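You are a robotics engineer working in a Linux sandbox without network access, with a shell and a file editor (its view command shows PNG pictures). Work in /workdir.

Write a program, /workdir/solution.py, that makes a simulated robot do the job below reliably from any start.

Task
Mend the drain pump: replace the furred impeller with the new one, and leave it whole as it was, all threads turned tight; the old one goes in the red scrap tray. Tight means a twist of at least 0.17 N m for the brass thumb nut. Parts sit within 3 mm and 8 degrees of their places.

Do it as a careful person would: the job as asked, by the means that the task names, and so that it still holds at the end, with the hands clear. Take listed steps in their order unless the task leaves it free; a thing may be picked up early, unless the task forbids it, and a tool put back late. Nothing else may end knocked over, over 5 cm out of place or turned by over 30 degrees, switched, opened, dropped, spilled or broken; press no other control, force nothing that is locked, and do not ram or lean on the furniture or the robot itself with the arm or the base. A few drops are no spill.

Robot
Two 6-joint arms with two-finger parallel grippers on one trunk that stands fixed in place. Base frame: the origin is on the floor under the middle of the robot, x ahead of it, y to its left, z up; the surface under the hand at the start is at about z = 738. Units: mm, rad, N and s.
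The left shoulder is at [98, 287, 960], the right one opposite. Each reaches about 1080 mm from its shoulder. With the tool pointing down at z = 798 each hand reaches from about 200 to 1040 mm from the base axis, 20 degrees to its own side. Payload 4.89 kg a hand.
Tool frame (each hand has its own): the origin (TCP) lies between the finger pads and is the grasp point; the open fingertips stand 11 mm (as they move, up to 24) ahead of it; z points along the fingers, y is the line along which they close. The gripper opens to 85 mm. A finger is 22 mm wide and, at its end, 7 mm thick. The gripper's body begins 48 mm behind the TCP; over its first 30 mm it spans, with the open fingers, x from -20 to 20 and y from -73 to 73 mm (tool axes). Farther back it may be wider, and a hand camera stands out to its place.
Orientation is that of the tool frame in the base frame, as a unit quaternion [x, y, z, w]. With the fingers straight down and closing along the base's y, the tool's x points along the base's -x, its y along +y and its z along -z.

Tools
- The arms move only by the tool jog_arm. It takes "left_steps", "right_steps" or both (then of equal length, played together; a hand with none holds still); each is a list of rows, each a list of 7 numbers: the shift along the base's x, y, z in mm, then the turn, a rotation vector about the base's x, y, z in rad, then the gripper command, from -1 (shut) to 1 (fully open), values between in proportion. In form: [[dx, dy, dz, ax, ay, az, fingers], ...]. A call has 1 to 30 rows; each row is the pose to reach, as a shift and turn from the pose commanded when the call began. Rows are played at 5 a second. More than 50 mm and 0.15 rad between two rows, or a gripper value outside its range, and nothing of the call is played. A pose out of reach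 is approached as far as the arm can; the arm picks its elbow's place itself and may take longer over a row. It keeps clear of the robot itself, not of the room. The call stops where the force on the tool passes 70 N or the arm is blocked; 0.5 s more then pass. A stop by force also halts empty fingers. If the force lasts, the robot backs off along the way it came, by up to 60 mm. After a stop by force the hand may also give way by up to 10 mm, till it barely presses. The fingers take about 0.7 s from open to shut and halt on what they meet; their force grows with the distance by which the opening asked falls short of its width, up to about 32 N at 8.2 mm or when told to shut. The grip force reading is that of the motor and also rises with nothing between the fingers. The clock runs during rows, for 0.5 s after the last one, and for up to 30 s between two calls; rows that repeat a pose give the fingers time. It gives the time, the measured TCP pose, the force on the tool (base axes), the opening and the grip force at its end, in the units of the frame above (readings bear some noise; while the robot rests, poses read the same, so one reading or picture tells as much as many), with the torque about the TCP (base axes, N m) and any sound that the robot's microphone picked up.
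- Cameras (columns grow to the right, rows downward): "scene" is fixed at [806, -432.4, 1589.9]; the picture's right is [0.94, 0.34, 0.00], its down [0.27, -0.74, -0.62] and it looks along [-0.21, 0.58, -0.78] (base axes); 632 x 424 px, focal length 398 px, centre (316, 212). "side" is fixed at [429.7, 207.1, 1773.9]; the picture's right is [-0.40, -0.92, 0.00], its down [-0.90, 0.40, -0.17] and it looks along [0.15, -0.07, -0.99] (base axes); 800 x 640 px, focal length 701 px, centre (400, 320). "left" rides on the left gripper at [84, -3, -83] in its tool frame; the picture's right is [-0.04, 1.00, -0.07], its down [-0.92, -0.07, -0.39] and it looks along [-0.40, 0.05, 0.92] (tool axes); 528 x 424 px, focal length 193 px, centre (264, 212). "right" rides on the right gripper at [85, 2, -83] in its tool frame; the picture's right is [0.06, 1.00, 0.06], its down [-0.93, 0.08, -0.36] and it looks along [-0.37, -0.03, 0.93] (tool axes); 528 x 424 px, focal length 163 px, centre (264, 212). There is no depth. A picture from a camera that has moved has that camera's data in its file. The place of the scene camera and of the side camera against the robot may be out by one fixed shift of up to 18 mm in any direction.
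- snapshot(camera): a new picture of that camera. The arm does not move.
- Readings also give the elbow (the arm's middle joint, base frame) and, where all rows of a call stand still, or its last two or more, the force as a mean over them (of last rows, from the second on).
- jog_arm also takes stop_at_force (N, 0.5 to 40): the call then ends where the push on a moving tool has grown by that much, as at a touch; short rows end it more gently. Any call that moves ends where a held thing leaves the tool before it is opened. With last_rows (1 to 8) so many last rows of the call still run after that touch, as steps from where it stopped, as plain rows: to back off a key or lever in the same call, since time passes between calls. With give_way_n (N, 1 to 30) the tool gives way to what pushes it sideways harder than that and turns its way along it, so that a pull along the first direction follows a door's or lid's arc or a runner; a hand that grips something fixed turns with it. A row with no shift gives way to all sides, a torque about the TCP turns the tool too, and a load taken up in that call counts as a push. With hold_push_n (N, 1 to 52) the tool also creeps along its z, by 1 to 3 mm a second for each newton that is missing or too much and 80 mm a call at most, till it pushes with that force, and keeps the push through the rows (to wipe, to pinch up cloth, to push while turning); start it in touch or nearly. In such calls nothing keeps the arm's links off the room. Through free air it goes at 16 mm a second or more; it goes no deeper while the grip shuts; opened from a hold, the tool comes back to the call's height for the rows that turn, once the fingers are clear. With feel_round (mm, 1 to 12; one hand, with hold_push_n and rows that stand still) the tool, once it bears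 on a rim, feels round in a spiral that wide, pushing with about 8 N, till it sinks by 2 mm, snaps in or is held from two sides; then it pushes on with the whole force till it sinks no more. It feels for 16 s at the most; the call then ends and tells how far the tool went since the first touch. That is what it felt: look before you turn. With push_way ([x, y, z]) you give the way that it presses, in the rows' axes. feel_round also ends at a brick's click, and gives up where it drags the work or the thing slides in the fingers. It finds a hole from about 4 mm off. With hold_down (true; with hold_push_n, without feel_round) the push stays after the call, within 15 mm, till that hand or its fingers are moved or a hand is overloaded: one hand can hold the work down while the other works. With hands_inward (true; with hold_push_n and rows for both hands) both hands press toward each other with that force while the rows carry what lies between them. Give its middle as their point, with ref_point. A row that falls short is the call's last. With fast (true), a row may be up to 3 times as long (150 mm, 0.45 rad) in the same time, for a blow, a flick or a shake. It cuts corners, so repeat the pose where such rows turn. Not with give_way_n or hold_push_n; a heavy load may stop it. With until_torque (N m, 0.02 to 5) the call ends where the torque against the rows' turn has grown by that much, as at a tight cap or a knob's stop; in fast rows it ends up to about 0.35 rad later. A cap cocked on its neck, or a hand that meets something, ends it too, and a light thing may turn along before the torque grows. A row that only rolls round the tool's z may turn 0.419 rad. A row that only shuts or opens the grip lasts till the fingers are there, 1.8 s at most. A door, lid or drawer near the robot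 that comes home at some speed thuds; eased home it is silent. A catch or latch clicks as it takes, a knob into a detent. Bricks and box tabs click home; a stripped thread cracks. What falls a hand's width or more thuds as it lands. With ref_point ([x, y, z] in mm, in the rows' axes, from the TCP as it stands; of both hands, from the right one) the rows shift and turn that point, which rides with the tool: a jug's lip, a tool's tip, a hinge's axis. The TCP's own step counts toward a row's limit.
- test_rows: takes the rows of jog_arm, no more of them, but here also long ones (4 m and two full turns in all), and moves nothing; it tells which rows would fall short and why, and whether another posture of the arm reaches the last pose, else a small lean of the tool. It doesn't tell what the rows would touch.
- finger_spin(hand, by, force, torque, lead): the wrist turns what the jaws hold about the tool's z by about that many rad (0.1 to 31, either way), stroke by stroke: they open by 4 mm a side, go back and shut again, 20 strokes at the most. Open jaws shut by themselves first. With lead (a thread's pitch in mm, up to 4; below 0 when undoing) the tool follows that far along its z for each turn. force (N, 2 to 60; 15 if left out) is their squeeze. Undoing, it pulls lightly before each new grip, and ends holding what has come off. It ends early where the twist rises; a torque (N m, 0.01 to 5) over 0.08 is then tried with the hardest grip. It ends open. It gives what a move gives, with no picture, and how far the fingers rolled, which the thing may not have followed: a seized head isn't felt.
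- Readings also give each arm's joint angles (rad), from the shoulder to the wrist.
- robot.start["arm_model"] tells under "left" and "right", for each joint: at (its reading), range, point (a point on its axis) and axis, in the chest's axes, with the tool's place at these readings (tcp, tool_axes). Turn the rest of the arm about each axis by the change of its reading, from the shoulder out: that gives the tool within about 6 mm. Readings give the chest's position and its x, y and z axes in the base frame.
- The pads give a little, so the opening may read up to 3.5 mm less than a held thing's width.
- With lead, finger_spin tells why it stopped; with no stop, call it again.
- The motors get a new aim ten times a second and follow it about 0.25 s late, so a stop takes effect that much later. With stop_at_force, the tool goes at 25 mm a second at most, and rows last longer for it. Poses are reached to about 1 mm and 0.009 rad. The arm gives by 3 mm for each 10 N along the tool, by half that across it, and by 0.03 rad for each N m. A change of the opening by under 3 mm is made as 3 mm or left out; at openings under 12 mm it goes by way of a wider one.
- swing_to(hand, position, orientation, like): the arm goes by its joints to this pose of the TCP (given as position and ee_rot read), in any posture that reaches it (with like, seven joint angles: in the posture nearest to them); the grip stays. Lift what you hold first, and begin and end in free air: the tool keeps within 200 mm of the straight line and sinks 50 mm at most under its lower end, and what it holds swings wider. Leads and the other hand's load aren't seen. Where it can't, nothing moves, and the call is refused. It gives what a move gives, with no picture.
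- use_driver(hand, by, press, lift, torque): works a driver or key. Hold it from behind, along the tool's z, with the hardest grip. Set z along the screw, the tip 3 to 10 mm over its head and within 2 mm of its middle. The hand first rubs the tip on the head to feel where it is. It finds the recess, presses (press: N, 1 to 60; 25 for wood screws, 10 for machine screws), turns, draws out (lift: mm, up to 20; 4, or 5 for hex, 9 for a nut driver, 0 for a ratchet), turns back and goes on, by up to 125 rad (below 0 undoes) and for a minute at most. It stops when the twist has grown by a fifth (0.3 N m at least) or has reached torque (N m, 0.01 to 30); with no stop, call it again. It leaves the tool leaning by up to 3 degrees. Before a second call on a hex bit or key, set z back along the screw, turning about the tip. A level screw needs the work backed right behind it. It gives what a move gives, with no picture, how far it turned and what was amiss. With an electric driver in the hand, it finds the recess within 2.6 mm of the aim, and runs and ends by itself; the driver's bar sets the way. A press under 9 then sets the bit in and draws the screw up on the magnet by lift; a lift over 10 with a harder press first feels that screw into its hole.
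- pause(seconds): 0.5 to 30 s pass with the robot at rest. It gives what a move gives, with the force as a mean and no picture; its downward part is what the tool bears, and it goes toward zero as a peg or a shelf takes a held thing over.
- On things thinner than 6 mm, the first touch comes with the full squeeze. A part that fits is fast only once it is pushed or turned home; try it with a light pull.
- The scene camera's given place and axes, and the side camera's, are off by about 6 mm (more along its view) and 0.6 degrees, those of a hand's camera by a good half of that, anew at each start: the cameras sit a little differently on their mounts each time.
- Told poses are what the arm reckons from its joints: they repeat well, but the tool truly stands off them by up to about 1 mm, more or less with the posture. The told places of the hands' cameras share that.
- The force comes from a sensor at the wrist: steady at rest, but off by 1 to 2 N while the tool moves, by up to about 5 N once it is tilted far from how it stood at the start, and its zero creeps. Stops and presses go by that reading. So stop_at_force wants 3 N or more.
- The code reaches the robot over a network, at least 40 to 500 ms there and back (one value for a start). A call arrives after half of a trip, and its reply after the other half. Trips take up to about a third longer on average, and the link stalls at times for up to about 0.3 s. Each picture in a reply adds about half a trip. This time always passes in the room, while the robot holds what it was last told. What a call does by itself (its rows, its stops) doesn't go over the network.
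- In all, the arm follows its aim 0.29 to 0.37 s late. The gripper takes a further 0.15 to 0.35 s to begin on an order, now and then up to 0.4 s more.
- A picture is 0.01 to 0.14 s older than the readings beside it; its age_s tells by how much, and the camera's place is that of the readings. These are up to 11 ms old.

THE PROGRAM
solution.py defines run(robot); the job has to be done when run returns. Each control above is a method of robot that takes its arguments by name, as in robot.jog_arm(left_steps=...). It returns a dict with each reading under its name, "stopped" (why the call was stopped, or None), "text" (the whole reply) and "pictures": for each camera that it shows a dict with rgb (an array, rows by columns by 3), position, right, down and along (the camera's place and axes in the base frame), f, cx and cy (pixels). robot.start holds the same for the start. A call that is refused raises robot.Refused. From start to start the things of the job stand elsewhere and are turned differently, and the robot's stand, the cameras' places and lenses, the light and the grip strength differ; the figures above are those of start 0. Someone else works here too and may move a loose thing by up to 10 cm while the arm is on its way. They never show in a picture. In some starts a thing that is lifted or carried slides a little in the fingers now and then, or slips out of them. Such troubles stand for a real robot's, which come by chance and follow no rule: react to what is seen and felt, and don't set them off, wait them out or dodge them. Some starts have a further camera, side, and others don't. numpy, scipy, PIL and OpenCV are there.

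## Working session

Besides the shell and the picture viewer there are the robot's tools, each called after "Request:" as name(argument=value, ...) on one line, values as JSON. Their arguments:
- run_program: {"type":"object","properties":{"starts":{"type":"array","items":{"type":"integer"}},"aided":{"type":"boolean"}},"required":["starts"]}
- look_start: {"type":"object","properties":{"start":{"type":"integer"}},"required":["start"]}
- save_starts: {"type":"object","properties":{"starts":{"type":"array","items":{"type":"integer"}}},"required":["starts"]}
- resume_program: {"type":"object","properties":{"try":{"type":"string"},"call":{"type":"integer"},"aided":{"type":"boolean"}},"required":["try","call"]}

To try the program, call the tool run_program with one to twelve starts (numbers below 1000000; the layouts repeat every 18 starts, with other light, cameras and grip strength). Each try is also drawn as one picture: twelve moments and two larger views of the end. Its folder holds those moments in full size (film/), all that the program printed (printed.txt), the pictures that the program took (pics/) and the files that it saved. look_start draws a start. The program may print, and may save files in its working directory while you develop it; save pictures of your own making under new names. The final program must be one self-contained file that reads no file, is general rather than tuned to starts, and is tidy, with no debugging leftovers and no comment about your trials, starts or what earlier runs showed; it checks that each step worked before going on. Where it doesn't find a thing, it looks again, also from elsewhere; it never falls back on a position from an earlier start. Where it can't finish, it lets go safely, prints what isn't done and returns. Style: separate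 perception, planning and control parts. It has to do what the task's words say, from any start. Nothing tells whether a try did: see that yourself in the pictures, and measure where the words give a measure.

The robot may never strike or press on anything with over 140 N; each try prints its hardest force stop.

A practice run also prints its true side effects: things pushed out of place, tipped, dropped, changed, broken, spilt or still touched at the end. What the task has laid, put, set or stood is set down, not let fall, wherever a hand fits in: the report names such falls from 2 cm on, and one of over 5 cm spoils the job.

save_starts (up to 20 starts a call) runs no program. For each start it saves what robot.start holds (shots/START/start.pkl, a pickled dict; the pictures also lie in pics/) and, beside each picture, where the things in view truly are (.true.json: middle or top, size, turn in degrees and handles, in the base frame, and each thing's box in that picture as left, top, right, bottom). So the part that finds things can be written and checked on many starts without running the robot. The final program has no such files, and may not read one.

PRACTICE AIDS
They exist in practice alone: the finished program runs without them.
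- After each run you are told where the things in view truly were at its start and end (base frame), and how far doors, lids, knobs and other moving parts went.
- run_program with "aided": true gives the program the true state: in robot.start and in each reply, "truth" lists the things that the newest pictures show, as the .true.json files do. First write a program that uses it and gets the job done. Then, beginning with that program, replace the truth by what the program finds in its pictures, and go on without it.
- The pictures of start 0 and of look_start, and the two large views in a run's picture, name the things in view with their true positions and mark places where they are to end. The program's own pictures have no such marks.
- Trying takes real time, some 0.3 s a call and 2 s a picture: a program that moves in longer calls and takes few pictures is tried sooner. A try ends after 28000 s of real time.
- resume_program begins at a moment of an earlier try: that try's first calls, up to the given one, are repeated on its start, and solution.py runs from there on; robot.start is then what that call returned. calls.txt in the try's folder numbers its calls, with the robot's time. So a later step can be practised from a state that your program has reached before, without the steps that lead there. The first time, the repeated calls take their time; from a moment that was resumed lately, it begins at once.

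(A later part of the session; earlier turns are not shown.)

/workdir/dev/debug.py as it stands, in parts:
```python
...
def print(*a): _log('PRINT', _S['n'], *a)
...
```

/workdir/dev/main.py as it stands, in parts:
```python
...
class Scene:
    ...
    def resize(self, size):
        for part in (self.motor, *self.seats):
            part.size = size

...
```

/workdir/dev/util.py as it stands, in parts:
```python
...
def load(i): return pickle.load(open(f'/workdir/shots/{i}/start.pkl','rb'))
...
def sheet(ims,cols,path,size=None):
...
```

Request:
run_program(starts=[19998,42211,62210,82209,102208,122207,142026,160225,162224,182223,202222,222221])

```text
start 19998: the program ran to its end; ended at 2349 s after 1058 calls; force stops 0; side effects: none; picture: runs/024_start19998/film.png
truly, at the start (base frame, mm): pump motor middle [647.0, 312.0, 803.0], turned -79.0 degrees; pump housing middle [647.0, 313.0, 841.0], turned -79.0 degrees; new impeller middle [577.0, 187.0, 761.0], turned -138.0 degrees; brass thumb nut middle [692.0, 321.0, 854.0], turned -141.0 degrees; brass thumb nut middle [616.0, 347.0, 854.0], turned -78.0 degrees; brass thumb nut middle [632.0, 268.0, 855.0], turned -176.0 degrees; furred impeller middle [647.0, 312.0, 830.0], turned -79.0 degrees; drain scrap top [674.0, -147.0, 753.0], turned -146.0 degrees; red scrap tray middle [674.0, -147.0, 762.0], turned -146.0 degrees
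truly, at the end (base frame, mm): pump motor middle [654.0, 312.0, 803.0], turned -82.0 degrees; pump housing middle [655.0, 312.0, 841.0], turned -82.0 degrees; new impeller middle [654.0, 312.0, 830.0], turned -82.0 degrees; brass thumb nut middle [700.0, 318.0, 854.0], turned 90.0 degrees; brass thumb nut middle [625.0, 348.0, 854.0], turned 58.0 degrees; brass thumb nut middle [637.0, 269.0, 854.0], turned 136.0 degrees; furred impeller middle [668.0, -140.0, 765.0], turned 42.0 degrees; drain scrap top [676.0, -145.0, 753.0], turned -146.0 degrees; yellow t-shirt middle [573.0, -445.0, 769.0], its own corners (two of the hem, then the upper outer ends) [[494.0, -448.0, 739.0], [566.0, -441.0, 739.0], [621.0, -544.0, 739.0], [519.0, -367.0, 739.0]], the middle of its top edge [656.0, -468.0, 742.0], 21% lying open; folded blue t-shirt middle [511.0, -730.0, 769.0], turned -89.0 degrees; folded white t-shirt middle [521.0, -726.0, 747.0], turned -92.0 degrees
setback: the thumb nut slipped out of the fingers
setback: the furred impeller is not in the tray
setback: the furred impeller can't be found
setback: the hand can't get at the furred impeller
setback: the hand can't get at the furred impeller
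setback: the hand can't get at the furred impeller
setback: the hand can't get at the furred impeller
setback: the hand can't get at the furred impeller
setback: the new impeller is no longer where it was seen
setback: the thumb nut has slid in the fingers
done: new impeller fitted, pump closed and tight, old impeller in the tray

start 42211: the program ran to its end; ended at 1692 s after 922 calls; force stops 0; side effects: none; picture: runs/024_start42211/film.png
truly, at the start (base frame, mm): pump motor middle [661.0, 319.0, 815.0], turned -111.0 degrees; pump housing middle [661.0, 319.0, 856.0], turned -111.0 degrees; new impeller middle [598.0, 87.0, 771.0], turned 31.0 degrees; brass thumb nut middle [706.0, 302.0, 869.0], turned -111.0 degrees; brass thumb nut middle [653.0, 368.0, 870.0], turned 4.0 degrees; brass thumb nut middle [622.0, 289.0, 870.0], turned 24.0 degrees; furred impeller middle [661.0, 319.0, 844.0], turned -111.0 degrees; drain scrap top [623.0, -55.0, 762.0], turned 178.0 degrees; red scrap tray middle [623.0, -55.0, 771.0], turned 178.0 degrees; drain pump work board middle [636.0, 272.0, 752.0], turned -84.0 degrees
truly, at the end (base frame, mm): pump motor middle [662.0, 323.0, 815.0], turned -111.0 degrees; pump housing middle [663.0, 322.0, 855.0], turned -110.0 degrees; new impeller middle [662.0, 323.0, 844.0], turned 70.0 degrees; brass thumb nut middle [708.0, 305.0, 869.0], turned -77.0 degrees; brass thumb nut middle [654.0, 371.0, 869.0], turned 90.0 degrees; brass thumb nut middle [624.0, 292.0, 869.0], turned 114.0 degrees; furred impeller middle [617.0, -48.0, 775.0], turned 42.0 degrees; drain scrap top [624.0, -53.0, 762.0], turned 178.0 degrees; folded blue t-shirt middle [558.0, -647.0, 778.0], turned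 -82.0 degrees; folded white t-shirt middle [568.0, -641.0, 757.0], turned -85.0 degrees; yellow t-shirt middle [583.0, -356.0, 778.0], its own corners (two of the hem, then the upper outer ends) [[505.0, -369.0, 748.0], [576.0, -353.0, 748.0], [643.0, -448.0, 748.0], [520.0, -286.0, 748.0]], the middle of its top edge [669.0, -368.0, 752.0], 21% lying open
setback: the thumb nut is no longer where it was seen
done: new impeller fitted, pump closed and tight, old impeller in the tray

start 62210: the program crashed; ended at 1403 s after 665 calls; force stops 0; side effects: none; picture: runs/024_start62210/film.png
truly, at the start (base frame, mm): pump motor middle [702.0, -46.0, 815.0], turned -67.0 degrees; pump housing middle [702.0, -46.0, 853.0], turned -67.0 degrees; new impeller middle [598.0, -69.0, 772.0], turned -26.0 degrees; brass thumb nut middle [746.0, -28.0, 867.0], turned -131.0 degrees; brass thumb nut middle [664.0, -18.0, 867.0], turned -37.0 degrees; brass thumb nut middle [697.0, -93.0, 868.0], turned -31.0 degrees; furred impeller middle [702.0, -46.0, 842.0], turned -67.0 degrees; drain scrap top [618.0, -312.0, 764.0], turned 158.0 degrees; red scrap tray middle [618.0, -312.0, 773.0], turned 158.0 degrees; drain pump work board middle [702.0, 7.0, 754.0], turned -97.0 degrees; yellow t-shirt middle [480.0, -652.0, 780.0], its own corners (two of the hem, then the upper outer ends) [[401.0, -644.0, 750.0], [474.0, -647.0, 750.0], [514.0, -756.0, 749.0], [437.0, -567.0, 749.0]], the middle of its top edge [559.0, -686.0, 753.0], 21% lying open
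truly, at the end (base frame, mm): pump motor middle [703.0, -45.0, 815.0], turned -66.0 degrees; pump housing middle [704.0, -44.0, 853.0], turned -65.0 degrees; new impeller middle [703.0, -45.0, 842.0], turned -65.0 degrees; brass thumb nut middle [746.0, -26.0, 871.0], turned 85.0 degrees; brass thumb nut middle [620.0, 215.0, 771.0], turned 116.0 degrees; brass thumb nut middle [748.0, 175.0, 768.0], turned 32.0 degrees; furred impeller middle [616.0, -302.0, 776.0], turned 47.0 degrees; drain scrap top [620.0, -312.0, 764.0], turned 158.0 degrees; drain pump work board middle [703.0, 7.0, 754.0], turned -97.0 degrees; yellow t-shirt middle [480.0, -652.0, 780.0], its own corners (two of the hem, then the upper outer ends) [[401.0, -644.0, 750.0], [474.0, -647.0, 750.0], [514.0, -756.0, 749.0], [437.0, -567.0, 749.0]], the middle of its top edge [559.0, -686.0, 753.0], 21% lying open; drain pump leaflet middle [980.0, -80.0, 881.0], turned -98.0 degrees; red scrap tray middle [620.0, -312.0, 773.0], turned 158.0 degrees
setback: the thumb nut slipped out of the fingers
setback: the thumb nut slipped out of the fingers
setback: there is nothing under the thumb nut to set it on
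setback: there is nothing under the thumb nut to set it on
setback: there is nothing under the thumb nut to set it on
setback: there is nothing under the thumb nut to set it on
setback: there is nothing under the thumb nut to set it on
setback: there is nothing under the thumb nut to set it on
setback: there is nothing under the thumb nut to set it on
setback: the thumb nut slipped out of the fingers
Traceback (most recent call last):
  File "solution.py", line 1995, in run
    Repair(robot).run()
    ~~~~~~~~~~~~~~~~~^^
  File "solution.py", line 1985, in run
    self.attempt(self.park)
    ~~~~~~~~~~~~^^^^^^^^^^^
  File "solution.py", line 1967, in attempt
    action(*arguments)
    ~~~~~~^^^^^^^^^^^^
  File "solution.py", line 1563, in park
    self.set_down(self.bare_spot(part, margin=60.0))
                  ~~~~~~~~~~~~~~^^^^^^^^^^^^^^^^^^^
  File "solution.py", line 1558, in bare_spot
    return plan_parking(reach, scene, part, wish, margin, self.look_around(wish))
  File "solution.py", line 1100, in plan_parking
    cell, radius = 3.0, part.size * apart(part.shape.corners, 0).max()
                        ^^^^^^^^^
AttributeError: 'NoneType' object has no attribute 'size'

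start 82209: the program ran to its end; ended at 1697 s after 907 calls; force stops 0; side effects: none; picture: runs/024_start82209/film.png
truly, at the start (base frame, mm): pump motor middle [621.0, 129.0, 813.0], turned -111.0 degrees; pump housing middle [621.0, 129.0, 853.0], turned -111.0 degrees; new impeller middle [628.0, -12.0, 769.0], turned 112.0 degrees; brass thumb nut middle [666.0, 112.0, 866.0], turned -111.0 degrees; brass thumb nut middle [613.0, 177.0, 867.0], turned 20.0 degrees; brass thumb nut middle [583.0, 99.0, 868.0], turned 99.0 degrees; furred impeller middle [621.0, 129.0, 841.0], turned -111.0 degrees; drain scrap top [652.0, -152.0, 760.0], turned -48.0 degrees; red scrap tray middle [652.0, -152.0, 769.0], turned -48.0 degrees; drain pump work board middle [657.0, 173.0, 751.0], turned -85.0 degrees; yellow t-shirt middle [572.0, -499.0, 777.0], its own corners (two of the hem, then the upper outer ends) [[493.0, -507.0, 746.0], [565.0, -495.0, 746.0], [626.0, -594.0, 746.0], [514.0, -425.0, 746.0]], the middle of its top edge [657.0, -517.0, 750.0], 21% lying open
truly, at the end (base frame, mm): pump motor middle [625.0, 129.0, 813.0], turned -112.0 degrees; pump housing middle [627.0, 129.0, 853.0], turned -111.0 degrees; new impeller middle [625.0, 129.0, 841.0], turned 158.0 degrees; brass thumb nut middle [671.0, 111.0, 866.0], turned -23.0 degrees; brass thumb nut middle [618.0, 177.0, 866.0], turned 154.0 degrees; brass thumb nut middle [587.0, 99.0, 866.0], turned -158.0 degrees; furred impeller middle [648.0, -147.0, 773.0], turned 43.0 degrees; drain scrap top [654.0, -151.0, 760.0], turned -48.0 degrees; yellow t-shirt middle [572.0, -499.0, 777.0], its own corners (two of the hem, then the upper outer ends) [[493.0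, -507.0, 746.0], [565.0, -495.0, 746.0], [626.0, -594.0, 746.0], [514.0, -425.0, 746.0]], the middle of its top edge [657.0, -517.0, 750.0], 21% lying open; folded blue t-shirt middle [529.0, -787.0, 776.0], turned -86.0 degrees; folded white t-shirt middle [539.0, -783.0, 755.0], turned -88.0 degrees
setback: the thumb nut is no longer where it was seen
done: new impeller fitted, pump closed and tight, old impeller in the tray

start 102208: the program ran to its end; ended at 1413 s after 790 calls; force stops 0; side effects: none; picture: runs/024_start102208/film.png
truly, at the start (base frame, mm): pump motor middle [748.0, -5.0, 801.0], turned -97.0 degrees; pump housing middle [748.0, -5.0, 841.0], turned -97.0 degrees; new impeller middle [571.0, 44.0, 752.0], turned -136.0 degrees; brass thumb nut middle [797.0, -11.0, 855.0], turned -97.0 degrees; brass thumb nut middle [728.0, 40.0, 855.0], turned -97.0 degrees; brass thumb nut middle [718.0, -45.0, 855.0], turned -97.0 degrees; furred impeller middle [748.0, -5.0, 829.0], turned -97.0 degrees; drain scrap top [680.0, -172.0, 747.0], turned -40.0 degrees; red scrap tray middle [680.0, -172.0, 756.0], turned -40.0 degrees; yellow t-shirt middle [551.0, -623.0, 763.0], its own corners (two of the hem, then the upper outer ends) [[472.0, -622.0, 732.0], [545.0, -619.0, 732.0], [593.0, -725.0, 732.0], [503.0, -542.0, 732.0]], the middle of its top edge [633.0, -652.0, 736.0], 21% lying open
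truly, at the end (base frame, mm): pump motor middle [750.0, -4.0, 801.0], turned -97.0 degrees; pump housing middle [751.0, -4.0, 841.0], turned -97.0 degrees; new impeller middle [750.0, -4.0, 829.0], turned 173.0 degrees; brass thumb nut middle [799.0, -10.0, 855.0], turned -143.0 degrees; brass thumb nut middle [730.0, 41.0, 855.0], turned -123.0 degrees; brass thumb nut middle [720.0, -44.0, 855.0], turned -85.0 degrees; furred impeller middle [675.0, -164.0, 760.0], turned 45.0 degrees; drain scrap top [681.0, -171.0, 747.0], turned -40.0 degrees; yellow t-shirt middle [551.0, -623.0, 763.0], its own corners (two of the hem, then the upper outer ends) [[472.0, -622.0, 732.0], [545.0, -619.0, 732.0], [593.0, -725.0, 732.0], [503.0, -542.0, 732.0]], the middle of its top edge [633.0, -652.0, 736.0], 21% lying open
done: new impeller fitted, pump closed and tight, old impeller in the tray

start 122207: the program ran to its end; ended at 1803 s after 945 calls; force stops 0; side effects: none; picture: runs/024_start122207/film.png
truly, at the start (base frame, mm): pump motor middle [713.0, 88.0, 803.0], turned -85.0 degrees; pump housing middle [713.0, 88.0, 842.0], turned -85.0 degrees; new impeller middle [601.0, 82.0, 759.0], turned -56.0 degrees; brass thumb nut middle [761.0, 92.0, 856.0], turned 34.0 degrees; brass thumb nut middle [685.0, 127.0, 855.0], turned -85.0 degrees; brass thumb nut middle [693.0, 44.0, 856.0], turned -139.0 degrees; furred impeller middle [713.0, 88.0, 830.0], turned -85.0 degrees; drain scrap top [762.0, -94.0, 750.0], turned 154.0 degrees; red scrap tray middle [762.0, -94.0, 759.0], turned 154.0 degrees
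truly, at the end (base frame, mm): pump motor middle [715.0, 89.0, 803.0], turned -85.0 degrees; pump housing middle [716.0, 89.0, 842.0], turned -84.0 degrees; new impeller middle [715.0, 89.0, 830.0], turned -85.0 degrees; brass thumb nut middle [763.0, 94.0, 855.0], turned -128.0 degrees; brass thumb nut middle [687.0, 129.0, 855.0], turned 78.0 degrees; brass thumb nut middle [695.0, 45.0, 855.0], turned 87.0 degrees; furred impeller middle [758.0, -89.0, 763.0], turned 70.0 degrees; drain scrap top [764.0, -94.0, 750.0], turned 154.0 degrees
setback: the fingers missed the thumb nut
done: new impeller fitted, pump closed and tight, old impeller in the tray

start 142026: the program ran to its end; ended at 1467 s after 890 calls; force stops 0; side effects: none; picture: runs/024_start142026/film.png
truly, at the start (base frame, mm): pump motor middle [879.0, 87.0, 808.0], turned -118.0 degrees; pump housing middle [879.0, 87.0, 848.0], turned -118.0 degrees; new impeller middle [712.0, 62.0, 763.0], turned 28.0 degrees; brass thumb nut middle [923.0, 64.0, 863.0], turned -52.0 degrees; brass thumb nut middle [877.0, 137.0, 864.0], turned 143.0 degrees; brass thumb nut middle [837.0, 61.0, 863.0], turned -153.0 degrees; furred impeller middle [879.0, 87.0, 837.0], turned -118.0 degrees; drain scrap top [844.0, -174.0, 754.0], turned -19.0 degrees; red scrap tray middle [844.0, -174.0, 763.0], turned -19.0 degrees
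truly, at the end (base frame, mm): pump motor middle [887.0, 87.0, 808.0], turned -117.0 degrees; pump housing middle [888.0, 86.0, 848.0], turned -117.0 degrees; new impeller middle [887.0, 87.0, 837.0], turned -27.0 degrees; brass thumb nut middle [931.0, 65.0, 862.0], turned 166.0 degrees; brass thumb nut middle [884.0, 137.0, 862.0], turned -129.0 degrees; brass thumb nut middle [845.0, 60.0, 862.0], turned -25.0 degrees; furred impeller middle [837.0, -172.0, 767.0], turned 19.0 degrees; drain scrap top [846.0, -173.0, 754.0], turned -19.0 degrees
done: new impeller fitted, pump closed and tight, old impeller in the tray

start 160225: the program ran to its end; ended at 1386 s after 823 calls; force stops 0; side effects: none; picture: runs/024_start160225/film.png
truly, at the start (base frame, mm): pump motor middle [702.0, 347.0, 808.0], turned -54.0 degrees; pump housing middle [702.0, 347.0, 847.0], turned -54.0 degrees; new impeller middle [578.0, 230.0, 765.0], turned 42.0 degrees; brass thumb nut middle [740.0, 375.0, 861.0], turned -127.0 degrees; brass thumb nut middle [658.0, 366.0, 861.0], turned 115.0 degrees; brass thumb nut middle [707.0, 300.0, 862.0], turned 158.0 degrees; furred impeller middle [702.0, 347.0, 836.0], turned -54.0 degrees; drain scrap top [688.0, -85.0, 757.0], turned 141.0 degrees; red scrap tray middle [688.0, -85.0, 766.0], turned 141.0 degrees; drain pump work board middle [712.0, 253.0, 747.0], turned -89.0 degrees
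truly, at the end (base frame, mm): pump motor middle [701.0, 349.0, 808.0], turned -52.0 degrees; pump housing middle [702.0, 348.0, 847.0], turned -52.0 degrees; new impeller middle [701.0, 349.0, 836.0], turned 37.0 degrees; brass thumb nut middle [739.0, 378.0, 860.0], turned -111.0 degrees; brass thumb nut middle [657.0, 367.0, 860.0], turned 145.0 degrees; brass thumb nut middle [707.0, 302.0, 860.0], turned -71.0 degrees; furred impeller middle [681.0, -81.0, 769.0], turned 61.0 degrees; drain scrap top [689.0, -84.0, 757.0], turned 141.0 degrees; yellow t-shirt middle [610.0, -435.0, 772.0], its own corners (two of the hem, then the upper outer ends) [[531.0, -441.0, 742.0], [603.0, -431.0, 742.0], [661.0, -532.0, 742.0], [554.0, -359.0, 742.0]], the middle of its top edge [694.0, -456.0, 746.0], 21% lying open; folded blue t-shirt middle [556.0, -722.0, 772.0], turned -88.0 degrees; folded white t-shirt middle [566.0, -717.0, 751.0], turned -90.0 degrees
done: new impeller fitted, pump closed and tight, old impeller in the tray

start 162224: the program ran to its end; ended at 1743 s after 773 calls; force stops 0; side effects: none; picture: runs/024_start162224/film.png
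truly, at the start (base frame, mm): pump motor middle [751.0, 113.0, 803.0], turned -104.0 degrees; pump housing middle [751.0, 113.0, 842.0], turned -104.0 degrees; new impeller middle [751.0, -26.0, 759.0], turned -17.0 degrees; brass thumb nut middle [798.0, 101.0, 857.0], turned -111.0 degrees; brass thumb nut middle [738.0, 159.0, 857.0], turned -65.0 degrees; brass thumb nut middle [717.0, 78.0, 856.0], turned 180.0 degrees; furred impeller middle [751.0, 113.0, 831.0], turned -104.0 degrees; drain scrap top [795.0, -160.0, 751.0], turned -3.0 degrees; red scrap tray middle [795.0, -160.0, 760.0], turned -3.0 degrees; yellow t-shirt middle [768.0, -438.0, 767.0], its own corners (two of the hem, then the upper outer ends) [[691.0, -459.0, 737.0], [760.0, -436.0, 737.0], [836.0, -524.0, 736.0], [698.0, -375.0, 736.0]], the middle of its top edge [854.0, -442.0, 740.0], 21% lying open; drain pump work board middle [760.0, 159.0, 741.0], turned -76.0 degrees
truly, at the end (base frame, mm): pump motor middle [753.0, 115.0, 803.0], turned -104.0 degrees; pump housing middle [754.0, 115.0, 842.0], turned -104.0 degrees; new impeller middle [753.0, 115.0, 831.0], turned -26.0 degrees; brass thumb nut middle [800.0, 103.0, 859.0], turned -178.0 degrees; brass thumb nut middle [753.0, 116.0, 869.0], turned -112.0 degrees; brass thumb nut middle [699.0, 350.0, 756.0], turned -66.0 degrees; furred impeller middle [792.0, -153.0, 763.0], turned 39.0 degrees; drain scrap top [796.0, -159.0, 751.0], turned -3.0 degrees
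setback: the thumb nut slipped out of the fingers
setback: the thumb nut slipped out of the fingers
setback: the thumb nut can't be found
setback: the thumb nut can't be found
setback: the thumb nut can't be found
setback: the thumb nut can't be found
setback: the thumb nut can't be found
setback: the thumb nut can't be found
not done: start thumb nut 2; start thumb nut 3; screw down thumb nut 1; screw down thumb nut 2; screw down thumb nut 3; tighten the thumb nuts; put the pump back in its place; check the pump; leave the furred impeller in the scrap tray

start 182223: the program ran to its end; ended at 2099 s after 1210 calls; force stops 0; side effects: none; picture: runs/024_start182223/film.png
truly, at the start (base frame, mm): pump motor middle [769.0, 114.0, 813.0], turned -111.0 degrees; pump housing middle [769.0, 114.0, 852.0], turned -111.0 degrees; new impeller middle [620.0, -5.0, 766.0], turned -145.0 degrees; brass thumb nut middle [814.0, 97.0, 866.0], turned -170.0 degrees; brass thumb nut middle [762.0, 161.0, 865.0], turned -111.0 degrees; brass thumb nut middle [733.0, 84.0, 866.0], turned -12.0 degrees; furred impeller middle [769.0, 114.0, 841.0], turned -111.0 degrees; drain scrap top [818.0, -132.0, 762.0], turned -86.0 degrees; drain pump work board middle [780.0, 57.0, 752.0], turned -82.0 degrees; red scrap tray middle [818.0, -132.0, 771.0], turned -86.0 degrees
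truly, at the end (base frame, mm): pump motor middle [773.0, 117.0, 813.0], turned -110.0 degrees; pump housing middle [773.0, 116.0, 852.0], turned -110.0 degrees; new impeller middle [773.0, 117.0, 841.0], turned -23.0 degrees; brass thumb nut middle [817.0, 101.0, 865.0], turned 28.0 degrees; brass thumb nut middle [765.0, 164.0, 865.0], turned -74.0 degrees; brass thumb nut middle [737.0, 87.0, 865.0], turned 101.0 degrees; furred impeller middle [814.0, -125.0, 774.0], turned 53.0 degrees; drain scrap top [821.0, -130.0, 762.0], turned -86.0 degrees
setback: the thumb nut slipped out of the fingers
setback: the thumb nut slipped out of the fingers
setback: the thumb nut has slid in the fingers
setback: the thumb nut has slid in the fingers
setback: the thumb nut slipped out of the fingers
done: new impeller fitted, pump closed and tight, old impeller in the tray

start 202222: the program ran to its end; ended at 1622 s after 928 calls; force stops 0; side effects: none; picture: runs/024_start202222/film.png
truly, at the start (base frame, mm): pump motor middle [650.0, 99.0, 812.0], turned -65.0 degrees; pump housing middle [650.0, 99.0, 849.0], turned -65.0 degrees; new impeller middle [600.0, -109.0, 770.0], turned -60.0 degrees; brass thumb nut middle [692.0, 119.0, 862.0], turned -65.0 degrees; brass thumb nut middle [612.0, 126.0, 862.0], turned 47.0 degrees; brass thumb nut middle [646.0, 53.0, 862.0], turned -65.0 degrees; furred impeller middle [650.0, 99.0, 838.0], turned -65.0 degrees; drain scrap top [593.0, -233.0, 761.0], turned 45.0 degrees; red scrap tray middle [593.0, -233.0, 770.0], turned 45.0 degrees; drain pump work board middle [644.0, 85.0, 751.0], turned -89.0 degrees; drain pump leaflet middle [913.0, 89.0, 878.0], turned -89.0 degrees
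truly, at the end (base frame, mm): pump motor middle [652.0, 98.0, 812.0], turned -66.0 degrees; pump housing middle [652.0, 97.0, 849.0], turned -66.0 degrees; new impeller middle [652.0, 98.0, 838.0], turned 24.0 degrees; brass thumb nut middle [694.0, 117.0, 862.0], turned 120.0 degrees; brass thumb nut middle [614.0, 125.0, 862.0], turned -149.0 degrees; brass thumb nut middle [647.0, 52.0, 862.0], turned 23.0 degrees; furred impeller middle [586.0, -229.0, 774.0], turned 60.0 degrees; drain scrap top [594.0, -234.0, 761.0], turned 45.0 degrees; yellow t-shirt middle [522.0, -578.0, 777.0], its own corners (two of the hem, then the upper outer ends) [[443.0, -583.0, 747.0], [515.0, -574.0, 747.0], [573.0, -675.0, 747.0], [466.0, -502.0, 747.0]], the middle of its top edge [606.0, -599.0, 750.0], 21% lying open; folded blue t-shirt middle [468.0, -864.0, 777.0], turned -88.0 degrees
done: new impeller fitted, pump closed and tight, old impeller in the tray

start 222221: the program ran to its end; ended at 1544 s after 909 calls; force stops 0; side effects: none; picture: runs/024_start222221/film.png
truly, at the start (base frame, mm): pump motor middle [722.0, 300.0, 816.0], turned -62.0 degrees; pump housing middle [722.0, 300.0, 857.0], turned -62.0 degrees; new impeller middle [575.0, 195.0, 771.0], turned 73.0 degrees; brass thumb nut middle [766.0, 323.0, 870.0], turned -62.0 degrees; brass thumb nut middle [679.0, 326.0, 872.0], turned -164.0 degrees; brass thumb nut middle [720.0, 250.0, 871.0], turned -58.0 degrees; furred impeller middle [722.0, 300.0, 845.0], turned -62.0 degrees; drain scrap top [691.0, -32.0, 762.0], turned 126.0 degrees; red scrap tray middle [691.0, -32.0, 771.0], turned 126.0 degrees; yellow t-shirt middle [652.0, -347.0, 778.0],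 its own corners (two of the hem, then the upper outer ends) [[574.0, -360.0, 748.0], [645.0, -344.0, 748.0], [712.0, -440.0, 748.0], [589.0, -276.0, 748.0]], the middle of its top edge [738.0, -360.0, 752.0], 21% lying open; drain pump work board middle [706.0, 298.0, 752.0], turned -85.0 degrees
truly, at the end (base frame, mm): pump motor middle [721.0, 302.0, 816.0], turned -62.0 degrees; pump housing middle [722.0, 302.0, 857.0], turned -61.0 degrees; new impeller middle [721.0, 302.0, 845.0], turned 131.0 degrees; brass thumb nut middle [765.0, 326.0, 871.0], turned 128.0 degrees; brass thumb nut middle [679.0, 328.0, 871.0], turned -152.0 degrees; brass thumb nut middle [720.0, 252.0, 871.0], turned 173.0 degrees; furred impeller middle [683.0, -27.0, 775.0], turned 78.0 degrees; drain scrap top [692.0, -31.0, 762.0], turned 126.0 degrees; folded blue t-shirt middle [625.0, -637.0, 778.0], turned -83.0 degrees; folded white t-shirt middle [635.0, -632.0, 757.0], turned -85.0 degrees; yellow t-shirt middle [652.0, -347.0, 778.0], its own corners (two of the hem, then the upper outer ends) [[574.0, -360.0, 748.0], [645.0, -344.0, 748.0], [712.0, -440.0, 748.0], [589.0, -276.0, 748.0]], the middle of its top edge [738.0, -360.0, 752.0], 21% lying open
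setback: the thumb nut slipped out of the fingers
setback: the thumb nut slipped out of the fingers
done: new impeller fitted, pump closed and tight, old impeller in the tray
```

View /workdir/runs/024_start62210/film.png

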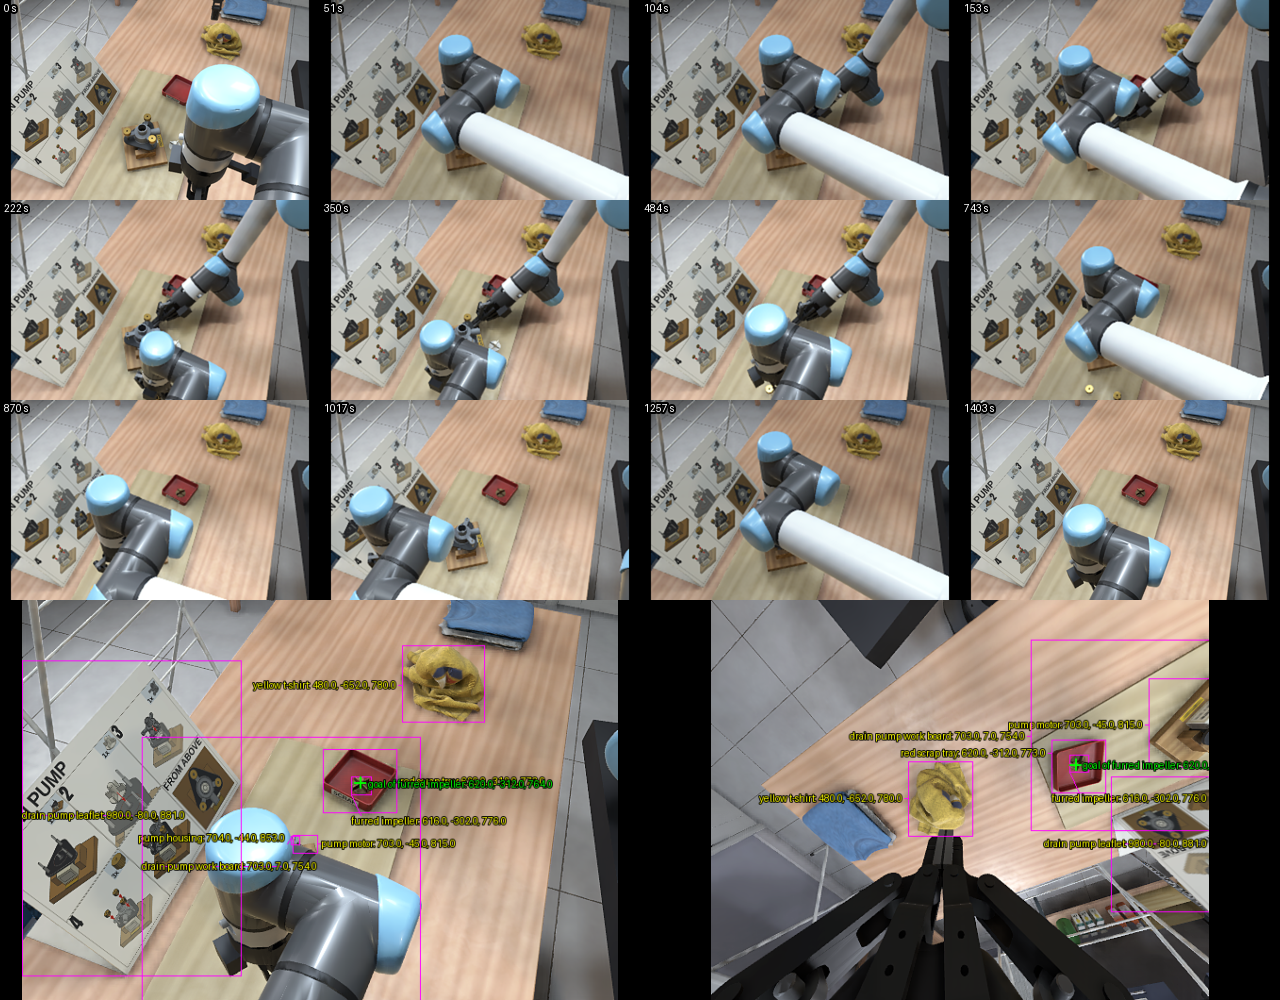

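```bash
cd /workdir/runs && ls 024_start62210 024_start62210/pics | head -30; tail -90 024_start62210/calls.txt | cut -c1-200; cat ../dev/debug.py
```

```text
024_start62210:
calls.txt
film
film.png
pics
printed.txt
solution.py

024_start62210/pics:
000_left.json
000_left.png
000_right.json
000_right.png
000_scene.json
000_scene.png
000_side.json
000_side.png
004_left.json
004_left.png
006_left.json
006_left.png
009_left.json
009_left.png
011_left.json
011_left.png
013_left.json
013_left.png
016_left.json
016_left.png
018_left.json
576 1202.5 s jog_arm
577 1202.7 s snapshot
578 1209.8 s jog_arm
579 1212.1 s jog_arm
580 1214.2 s jog_arm
581 1217.0 s jog_arm
582 1218.3 s jog_arm
583 1218.5 s snapshot
584 1220.7 s jog_arm
585 1220.9 s snapshot
586 1221.7 s snapshot
587 1224.1 s jog_arm
588 1224.3 s snapshot
589 1226.5 s jog_arm
590 1226.8 s snapshot
591 1228.5 s jog_arm
592 1233.8 s jog_arm
593 1236.1 s jog_arm
594 1241.2 s jog_arm
595 1243.5 s jog_arm
596 1245.1 s jog_arm
597 1251.6 s jog_arm
598 1254.1 s jog_arm
599 1257.5 s jog_arm
600 1257.7 s snapshot
601 1259.8 s jog_arm
602 1260.0 s snapshot
603 1267.2 s jog_arm
604 1269.5 s jog_arm
605 1271.6 s jog_arm
606 1274.4 s jog_arm
607 1275.7 s jog_arm
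608 1275.8 s snapshot
609 1278.1 s jog_arm
610 1278.3 s snapshot
611 1279.1 s snapshot
612 1280.5 s jog_arm
613 1282.8 s jog_arm
614 1283.0 s snapshot
615 1285.2 s jog_arm
616 1285.4 s snapshot
617 1287.2 s jog_arm
618 1292.5 s jog_arm
619 1294.8 s jog_arm
620 1299.8 s jog_arm
621 1302.1 s jog_arm
622 1303.8 s jog_arm
623 1310.2 s jog_arm
624 1312.7 s jog_arm
625 1315.9 s jog_arm
626 1316.2 s snapshot
627 1318.3 s jog_arm
628 1318.5 s snapshot
629 1325.7 s jog_arm
630 1328.0 s jog_arm
631 1330.2 s jog_arm
632 1333.0 s jog_arm
633 1334.3 s jog_arm
634 1334.5 s snapshot
635 1336.7 s jog_arm
636 1336.9 s snapshot
637 1337.6 s snapshot
638 1340.0 s jog_arm
639 1341.3 s jog_arm
640 1341.5 s snapshot
641 1343.7 s jog_arm
642 1343.9 s snapshot
643 1345.6 s jog_arm
644 1350.9 s jog_arm
645 1353.1 s jog_arm
646 1358.3 s jog_arm
647 1360.5 s jog_arm
648 1362.2 s jog_arm
649 1368.7 s jog_arm
650 1371.2 s jog_arm
651 1374.2 s jog_arm
652 1374.5 s snapshot
653 1376.7 s jog_arm
654 1376.9 s snapshot
655 1378.7 s jog_arm
656 1384.0 s jog_arm
657 1386.2 s jog_arm
658 1391.3 s jog_arm
659 1393.4 s jog_arm
660 1394.9 s jog_arm
661 1396.6 s jog_arm
662 1399.7 s jog_arm
663 1399.9 s snapshot
664 1402.2 s jog_arm
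665 1402.4 s snapshot


# ---------------------------------------------------------------- development wrapper
import pickle, time, traceback
np.set_printoptions(suppress=True, precision=1, linewidth=200)
_LOG = open('log.txt', 'w'); _S = dict(n=0, pics=0, truth=[], job=None, clock=0)
_NAMES = {'pump': 'pump motor', 'housing': 'pump housing', 'thumb nut': 'brass thumb nut', 'scrap tray': 'red scrap tray'}
def _log(*a): _LOG.write(' '.join(map(str, a)) + '\n'); _LOG.flush()
def print(*a): _log('PRINT', _S['n'], *a)
def _true(t, pose=None):
    pose = pose or t.pose
    c = [x for x in _S['truth'] if x['name'] == _NAMES.get(t.name, t.name)]
    if not c or pose is None: return f'{t.name} {None if pose is None else (pose.p, round(np.degrees(pose.yaw)), round(np.degrees(pose.tilt)))}'
    g = min(c, key=lambda x: length(np.array(x['centre']) - t.at(pose).middle)); C = t.at(pose).corners
    mid = (C.min(0) + C.max(0)) / 2 if pose.tilt > .1 else pose.p
    d = np.array([*(mid[:2] - g['centre'][:2]), C[:, 2].min() - g['foot_top_z'][0]])
    return f"{t.name} {pose.p} err {d} yaw {np.degrees(wrap(pose.yaw - np.radians(g['yaw']), t.shape.period or 1e-6)):.1f} tilt {np.degrees(pose.tilt):.0f}/{g['tilt']}"
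class _Robot:
    def __init__(s, r): s.r = r; s.start = r.start; s.Refused = r.Refused
    def __getattr__(s, name):
        def call(**k):
            rep = getattr(s.r, name)(**k); _S['n'] += 1; _S['clock'] = rep.get('clock', _S['clock'])
            if name == 'snapshot':
                t = rep.get('truth') or []; _S['truth'] = t['things'] if isinstance(t, dict) else t
                j = _S['job']; p = dict(rep['pictures'][k['camera']]); p['rgb'] = cv2.imencode('.png', p['rgb'])[1]
                a = [x for x in (j.hand, j.helper) if x.side == k['camera']]
                if a: p.update(tp=a[0].pose.p, tR=a[0].pose.R @ TURNED_OVER, opening=a[0].opening, err=a[0].camera_error.copy())
                p.update(truth=_S['truth'], things=[(t.name, t.pose.p, t.pose.R, t.size, t in j.scene.fitted, t is j.scene.held) for t in j.scene.others()])
                pickle.dump(p, open(f"v_{_S['n']:04d}.pkl", 'wb')); _log(' ', _S['n'], 'snap', k['camera'])
            else:
                h = 'left' if 'left_steps' in k or k.get('hand') == 'left' else 'right'; rows = k.get(h + '_steps', [[0] * 7])
                txt = [l[:160] for l in rep['text'].split('\n') if not l.startswith(('left', 'right', 'chest', 'clock', 'truth'))]
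                _log(' ', _S['n'], f"t{rep['clock']:.0f}", h[0], len(rows), np.array(rows[-1]), *[f'{a}={b:.2g}' for a, b in k.items() if isinstance(b, (int, float))], '->', np.array(rep[h + '_position']), f"w{rep[h + '_joint angles'][6]:.2f}", 'F', np.array(rep[h + '_contact_force']), 'T', rep[h + '_torque'][2], 'o', rep[h + '_opening'], 'g', rep[h + '_finger_force'], 'H%.0f' % rep[('right' if h == 'left' else 'left') + '_contact_force'][2], *txt)
            return rep
        return call
def _wrap(cls, name, after):
    f = getattr(cls, name)
    def g(self, *a, **k):
        t0 = time.process_time(); r = f(self, *a, **k); _log('SEE', _S['n'], name, f"{time.process_time() - t0:.1f}s", after(self, r, *a)); return r
    setattr(cls, name, g)
_ag = lambda s, t, v: '%.2f' % agreement(t, v, s.others(t, s.held))[0] if t.pose is not None else '-'
_pump = lambda s, r, v, *a: f'{r} ' + ' | '.join(_ag(s, t, v) + ' ' + _true(t) for t in [s.motor, *s.outer_parts()])
_wrap(Scene, 'sight_pump', lambda s, r, v, *a: f'{r} {_true(s.motor)}')
_wrap(Scene, 'calibrate', lambda s, r, v: _pump(s, r, v) + f' k {s.motor.size:.4f} {v[0].error[:3]} {1000 * v[0].error[3:]}')
_wrap(Scene, 'track_pump', _pump)
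_wrap(Scene, 'find', lambda s, r, t, v, *a: f'{r} {_ag(s, t, v)} {_true(t)}')
_wrap(Scene, 'confirm', lambda s, r, t, v, *a: f'{r} {_ag(s, t, v[-1:])} {_true(t)}')
_wrap(Scene, 'see_held', lambda s, r, v, *a: f'believed {_true(s.held)} | seen ' + ('None' if r is None else f'{agreement(s.held.at(r), [v])[0]:.2f} {_true(s.held, r)} inhand {(v.gripper.pose.inverse() @ r).p}'))
_attempt = Repair.attempt
def _att(self, action, *a):
    _log('STEP', _S['n'], f"t{_S['clock']:.0f}", action.__name__); return _attempt(self, action, *a)
Repair.attempt = _att
def run(robot):
    import builtins
    _S['job'] = job = Repair(_Robot(robot))
    try: job.run()
    except Exception: _log('PRINT CRASH', traceback.format_exc())
    builtins.print(''.join(l[6:130].rstrip() + '\n' for l in open('log.txt') if l.startswith('PRINT'))[-700:])
```

```bash
cd /workdir/dev && cat vis.py; cat ../runs/024_start62210/printed.txt | head -20; cat ../runs/024_start62210/pics/637_left.json; cat > pl.py <<'EOF'
import sys,json,glob,numpy as np
run=sys.argv[1];a,b=int(sys.argv[2]),int(sys.argv[3])
for f in sorted(glob.glob(f'/workdir/runs/{run}/pics/*.json'),key=lambda f:int(f.split('/')[-1].split('_')[0])):
    n=int(f.split('/')[-1].split('_')[0])
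    if a<=n<=b:
        j=json.load(open(f));print(f.split('/')[-1],np.round(j['position']),np.round(j['along'],2))
EOF
python3 pl.py 024_start62210 440 670
```

```text
import glob,sys
from util import *
def build():
    src=''.join(open(f).read() for f in sorted(glob.glob('/workdir/dev/src/*.py')))
    open('/workdir/dev/main.py','w').write(src)
build()
import main as M
np.set_printoptions(suppress=True,precision=2,linewidth=160)
def mkview(p,err):
    v=M.View(p,M.Thing('g',M.gripper_shape(float(p['opening'])),M.Pose(p['tp'],p['tR']@np.diag([-1.,1,-1]))),err) if 'tp' in p else M.View(p)
    v.rgb=p['rgb'];return v
def overlay(v,things,X,w,n=500,grip=False):
    u=v.project(np.array(X,float));d=v.camera.inverse().apply(X)[2];k=n/(2*w*v.focal/d)
    A=np.array([[k,0,n/2-k*(u[0]-.5)],[0,k,n/2-k*(u[1]-.5)]]);im=cv2.warpAffine(v.rgb,A,(n,n),flags=cv2.INTER_CUBIC)
    if grip:
        g=np.stack(np.meshgrid(np.arange(0,n,6),np.arange(0,n,6)),-1).reshape(-1,2);px=(g-n/2)/k+u
        P=v.camera.apply(np.column_stack([(px-v.centre)/v.focal,np.ones(len(px))])*300)
        for q in g[v.gripper.hides(P,v.camera.p)]: im[q[1],q[0]]=(0,255,255)
    for t in things:
        _,P,N=v.edges_of(t,things)
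        for q in (v.project(P)-u)*k+n/2: cv2.circle(im,(int(q[0]*16),int(q[1]*16)),18,(0,255,0),-1,cv2.LINE_AA,4)
    return im
def truepose(t,addyaw=0):
    return M.Pose([*t['centre'][:2],t['foot_top_z'][0]],M.turn(np.radians(t['yaw']+addyaw)*M.UP))
SH={'pump':M.MOTOR,'housing':M.HOUSING,'thumb nut':M.NUT,'furred impeller':M.OLD_IMPELLER,'new impeller':M.NEW_IMPELLER,'scrap tray':M.TRAY}
def shot(run,n):
    p=pickle.load(open(f'/workdir/runs/{run}/v_{n:04d}.pkl','rb'));p['rgb']=cv2.imdecode(p['rgb'],1)
    v=mkview(p,p.get('err'));v.p=p;v.things=[]
    for name,P,R,k,fitted,held in p['things']:
        t=M.Thing(name,SH[name],M.Pose(P,R),k);t.fitted=fitted;t.held=held;v.things.append(t)
    return v
def shots(run,a=0,b=9999): return [n for n in sorted(int(f[-8:-4]) for f in glob.glob(f'/workdir/runs/{run}/v_[0-9]*.pkl')) if a<=n<=b]
def named(v,n): return [t for t in v.things if t.name==n]
setback: the thumb nut slipped out of the fingers
setback: the thumb nut slipped out of the fingers
setback: there is nothing under the thumb nut to set it on
setback: there is nothing under the thumb nut to set it on
setback: there is nothing under the thumb nut to set it on
setback: there is nothing under the thumb nut to set it on
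setback: there is nothing under the thumb nut to set it on
setback: there is nothing under the thumb nut to set it on
setback: there is nothing under the thumb nut to set it on
setback: the thumb nut slipped out of the fingers
Traceback (most recent call last):
  File "solution.py", line 1995, in run
    Repair(robot).run()
    ~~~~~~~~~~~~~~~~~^^
  File "solution.py", line 1985, in run
    self.attempt(self.park)
441_left.json [546. 140. 902.] [ 0.49 -0.1  -0.87]
447_left.json [547. 141. 902.] [ 0.49 -0.1  -0.87]
450_left.json [ 798.  -82. 1010.] [-0.39  0.32 -0.87]
463_left.json [ 698.   34. 1001.] [ 0.09 -0.49 -0.87]
465_left.json [ 631.  -81. 1001.] [ 0.42  0.29 -0.86]
467_left.json [ 647.   63. 1001.] [ 0.35  0.36 -0.86]
469_left.json [ 689.  189. 1001.] [ 0.19 -0.47 -0.86]
471_left.json [634. 138. 901.] [ 0.49 -0.1  -0.86]
477_left.json [634. 138. 902.] [ 0.49 -0.1  -0.86]
487_left.json [ 633.  -82. 1002.] [ 0.4   0.28 -0.87]
489_left.json [ 698.   33. 1002.] [ 0.09 -0.49 -0.87]
495_left.json [ 697.   33. 1003.] [ 0.09 -0.49 -0.87]
497_left.json [ 632.  -81. 1002.] [ 0.41  0.28 -0.87]
499_left.json [ 647.   64. 1002.] [ 0.34  0.35 -0.87]
501_left.json [ 690.  189. 1002.] [ 0.18 -0.46 -0.87]
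507_left.json [874. 180. 933.] [-0.34 -0.36 -0.87]
509_left.json [772. 197. 932.] [ 0.31 -0.38 -0.87]
511_left.json [745.  95. 932.] [ 0.4   0.29 -0.87]
513_left.json [841.  59. 932.] [-0.24  0.43 -0.87]
518_left.json [836. 198. 907.] [-0.22 -0.45 -0.87]
524_left.json [828. 179. 919.] [-0.22 -0.45 -0.87]
530_left.json [ 632.  -81. 1002.] [ 0.41  0.28 -0.87]
532_left.json [ 699.   33. 1002.] [ 0.08 -0.49 -0.87]
538_left.json [ 698.   32. 1002.] [ 0.08 -0.49 -0.87]
540_left.json [ 631.  -82. 1001.] [ 0.41  0.28 -0.87]
542_left.json [ 754.   79. 1002.] [ 0.32  0.37 -0.87]
544_left.json [ 790.  206. 1002.] [ 0.2  -0.45 -0.87]
550_left.json [887. 305. 932.] [-0.29 -0.41 -0.87]
552_left.json [783. 307. 932.] [ 0.36 -0.34 -0.87]
554_left.json [770. 201. 932.] [ 0.36  0.34 -0.87]
556_left.json [872. 179. 932.] [-0.3   0.4  -0.87]
561_left.json [845. 316. 907.] [-0.14 -0.47 -0.87]
567_left.json [840. 296. 919.] [-0.14 -0.47 -0.87]
570_left.json [ 612.   93. 1013.] [ 0.33  0.37 -0.87]
572_left.json [ 650.  220. 1012.] [ 0.2  -0.46 -0.87]
580_left.json [ 698.   33. 1012.] [ 0.08 -0.49 -0.87]
582_left.json [ 632.  -81. 1013.] [ 0.41  0.28 -0.87]
588_left.json [ 631.  -81. 1013.] [ 0.41  0.28 -0.87]
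590_left.json [ 698.   33. 1013.] [ 0.08 -0.49 -0.87]
591_left.json [ 699.   33. 1013.] [ 0.08 -0.49 -0.87]
593_left.json [ 651.  220. 1013.] [ 0.19 -0.46 -0.87]
595_left.json [ 612.   95. 1013.] [ 0.34  0.37 -0.87]
606_left.json [ 699.   33. 1013.] [ 0.08 -0.49 -0.87]
608_left.json [ 632.  -80. 1012.] [ 0.41  0.28 -0.87]
614_left.json [ 632.  -80. 1012.] [ 0.41  0.28 -0.87]
616_left.json [ 699.   34. 1012.] [ 0.08 -0.49 -0.87]
617_left.json [ 699.   34. 1012.] [ 0.08 -0.49 -0.87]
619_left.json [ 651.  220. 1013.] [ 0.19 -0.46 -0.87]
621_left.json [ 612.   94. 1013.] [ 0.34  0.37 -0.87]
632_left.json [ 699.   33. 1012.] [ 0.08 -0.49 -0.87]
634_left.json [ 632.  -80. 1012.] [ 0.41  0.28 -0.87]
640_left.json [ 632.  -80. 1012.] [ 0.41  0.28 -0.87]
642_left.json [ 700.   34. 1012.] [ 0.08 -0.49 -0.87]
643_left.json [ 700.   34. 1012.] [ 0.08 -0.49 -0.87]
645_left.json [ 651.  220. 1012.] [ 0.19 -0.46 -0.87]
647_left.json [ 612.   95. 1012.] [ 0.34  0.37 -0.87]
658_left.json [ 700.   33. 1011.] [ 0.08 -0.49 -0.87]
660_left.json [ 633.  -79. 1011.] [ 0.41  0.27 -0.87]
666_left.json [ 632.  -79. 1012.] [ 0.41  0.27 -0.87]
668_left.json [ 700.   34. 1012.] [ 0.08 -0.49 -0.87]
669_left.json [ 700.   34. 1011.] [ 0.08 -0.49 -0.87]cat: ../runs/024_start62210/pics/637_left.json: No such file or directory
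```

```bash
cd /workdir/dev && cat util.py | head -40; cat ../runs/024_start62210/pics/591_left.json; python3 pl.py 024_start62210 670 900 | tail -42; cat > ps.py <<'EOF'
import sys,cv2,numpy as np,glob
from util import *
run=sys.argv[1];crop=eval(sys.argv[2]);ims=[]
for n in sys.argv[3:]:
    f=glob.glob(f'/workdir/runs/{run}/pics/{int(n):03d}_*.png')[0]
    im=cv2.imread(f)[...,::-1]
    if crop: x0,y0,x1,y1=crop;im=cv2.resize(im[y0:y1,x0:x1],None,fx=400/(x1-x0),fy=400/(x1-x0),interpolation=cv2.INTER_CUBIC)
    im=np.ascontiguousarray(im);cv2.putText(im,n,(4,16),0,.5,(0,255,0),1);ims.append(im)
sheet(ims,4 if crop else 3,'a.png')
EOF
python3 ps.py 024_start62210 '(190,170,350,330)' 518 524 530 550 561 567 570 591 593 617 643 669
```

```text
import pickle,json,glob,numpy as np,cv2
def load(i): return pickle.load(open(f'/workdir/shots/{i}/start.pkl','rb'))
def truth(i):
    seen={}
    for f in glob.glob(f'/workdir/shots/{i}/pics/*.true.json'):
        for t in json.load(open(f))['things']:
            t={k:v for k,v in t.items() if k!='box'}
            seen[json.dumps(t)]=t
    out={}
    for t in seen.values(): out.setdefault(t['name'],[]).append(t)
    return out
def proj(p,X):
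    d=np.asarray(X,float)-p['position']
    z=d@p['along']
    return np.stack([p['cx']+p['f']*(d@p['right'])/z,p['cy']+p['f']*(d@p['down'])/z],-1)
def sheet(ims,cols,path,size=None):
    if size: ims=[cv2.resize(i,size,interpolation=cv2.INTER_AREA if i.shape[1]>size[0] else cv2.INTER_CUBIC) for i in ims]
    h=max(i.shape[0] for i in ims);w=max(i.shape[1] for i in ims)
    rows=-(-len(ims)//cols)
    S=np.zeros((rows*h,cols*w,3),np.uint8)
    for k,i in enumerate(ims):
        if i.ndim==2:i=np.dstack([i]*3)
        S[k//cols*h:k//cols*h+i.shape[0],k%cols*w:k%cols*w+i.shape[1]]=i
    cv2.imwrite(path,S[...,::-1])
def loadpic(path):
    p=json.load(open(path[:-4]+'.json'))
    for k in('position','right','down','along'):p[k]=np.array(p[k])
    p['rgb']=cv2.imread(path)[...,::-1].copy()
    return p
def crop(p,X,w=30,n=400,im=None):
    u,v=proj(p,X);d=(np.array(X)-p['position'])@p['along'];k=n/(2*w*p['f']/d)
    M=np.array([[k,0,n/2-k*u],[0,k,n/2-k*v]]);return cv2.warpAffine(p['rgb'] if im is None else im,M,(n,n),flags=cv2.INTER_CUBIC)
def views(run,tag):
    return [pickle.load(open(f,'rb')) for f in sorted(glob.glob(f'/workdir/runs/{run}/v_*_{tag}.pkl'))]
def tr(p,name): 
    t=p['truth'];t=t['things'] if isinstance(t,dict) else t
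    return [x for x in t if x['name']==name]
def ortho(p,c,yaw,z,half,res):
    n=int(2*half/res);g=(np.arange(n)-n/2)*res
    x,y=np.meshgrid(g,-g);cs,sn=np.cos(yaw),np.sin(yaw)
{"position": [698.8, 33.2, 1012.9], "right": [0.9843, 0.1762, -0.0097], "down": [0.1576, -0.8526, 0.4982], "along": [0.0796, -0.4919, -0.8671], "f": 178.1, "cx": 264.0, "cy": 212.0, "age_s": 0.042}672_left.json [ 652.  221. 1014.] [ 0.19 -0.46 -0.87]
674_left.json [ 612.   95. 1013.] [ 0.34  0.36 -0.87]
684_left.json [ 701.   34. 1012.] [ 0.08 -0.49 -0.87]
686_left.json [ 633.  -79. 1013.] [ 0.41  0.27 -0.87]
693_left.json [ 632.  -79. 1014.] [ 0.41  0.27 -0.87]
695_left.json [ 701.   34. 1013.] [ 0.07 -0.49 -0.87]
696_left.json [ 701.   34. 1013.] [ 0.07 -0.49 -0.87]
699_left.json [ 650.  220. 1015.] [ 0.2  -0.45 -0.87]
701_left.json [ 613.   94. 1014.] [ 0.33  0.37 -0.87]
711_left.json [ 650.  220. 1014.] [ 0.2  -0.45 -0.87]
713_left.json [ 614.   94. 1014.] [ 0.33  0.37 -0.87]
723_left.json [ 650.  220. 1002.] [ 0.2  -0.45 -0.87]
725_left.json [ 613.   94. 1002.] [ 0.33  0.37 -0.87]
```

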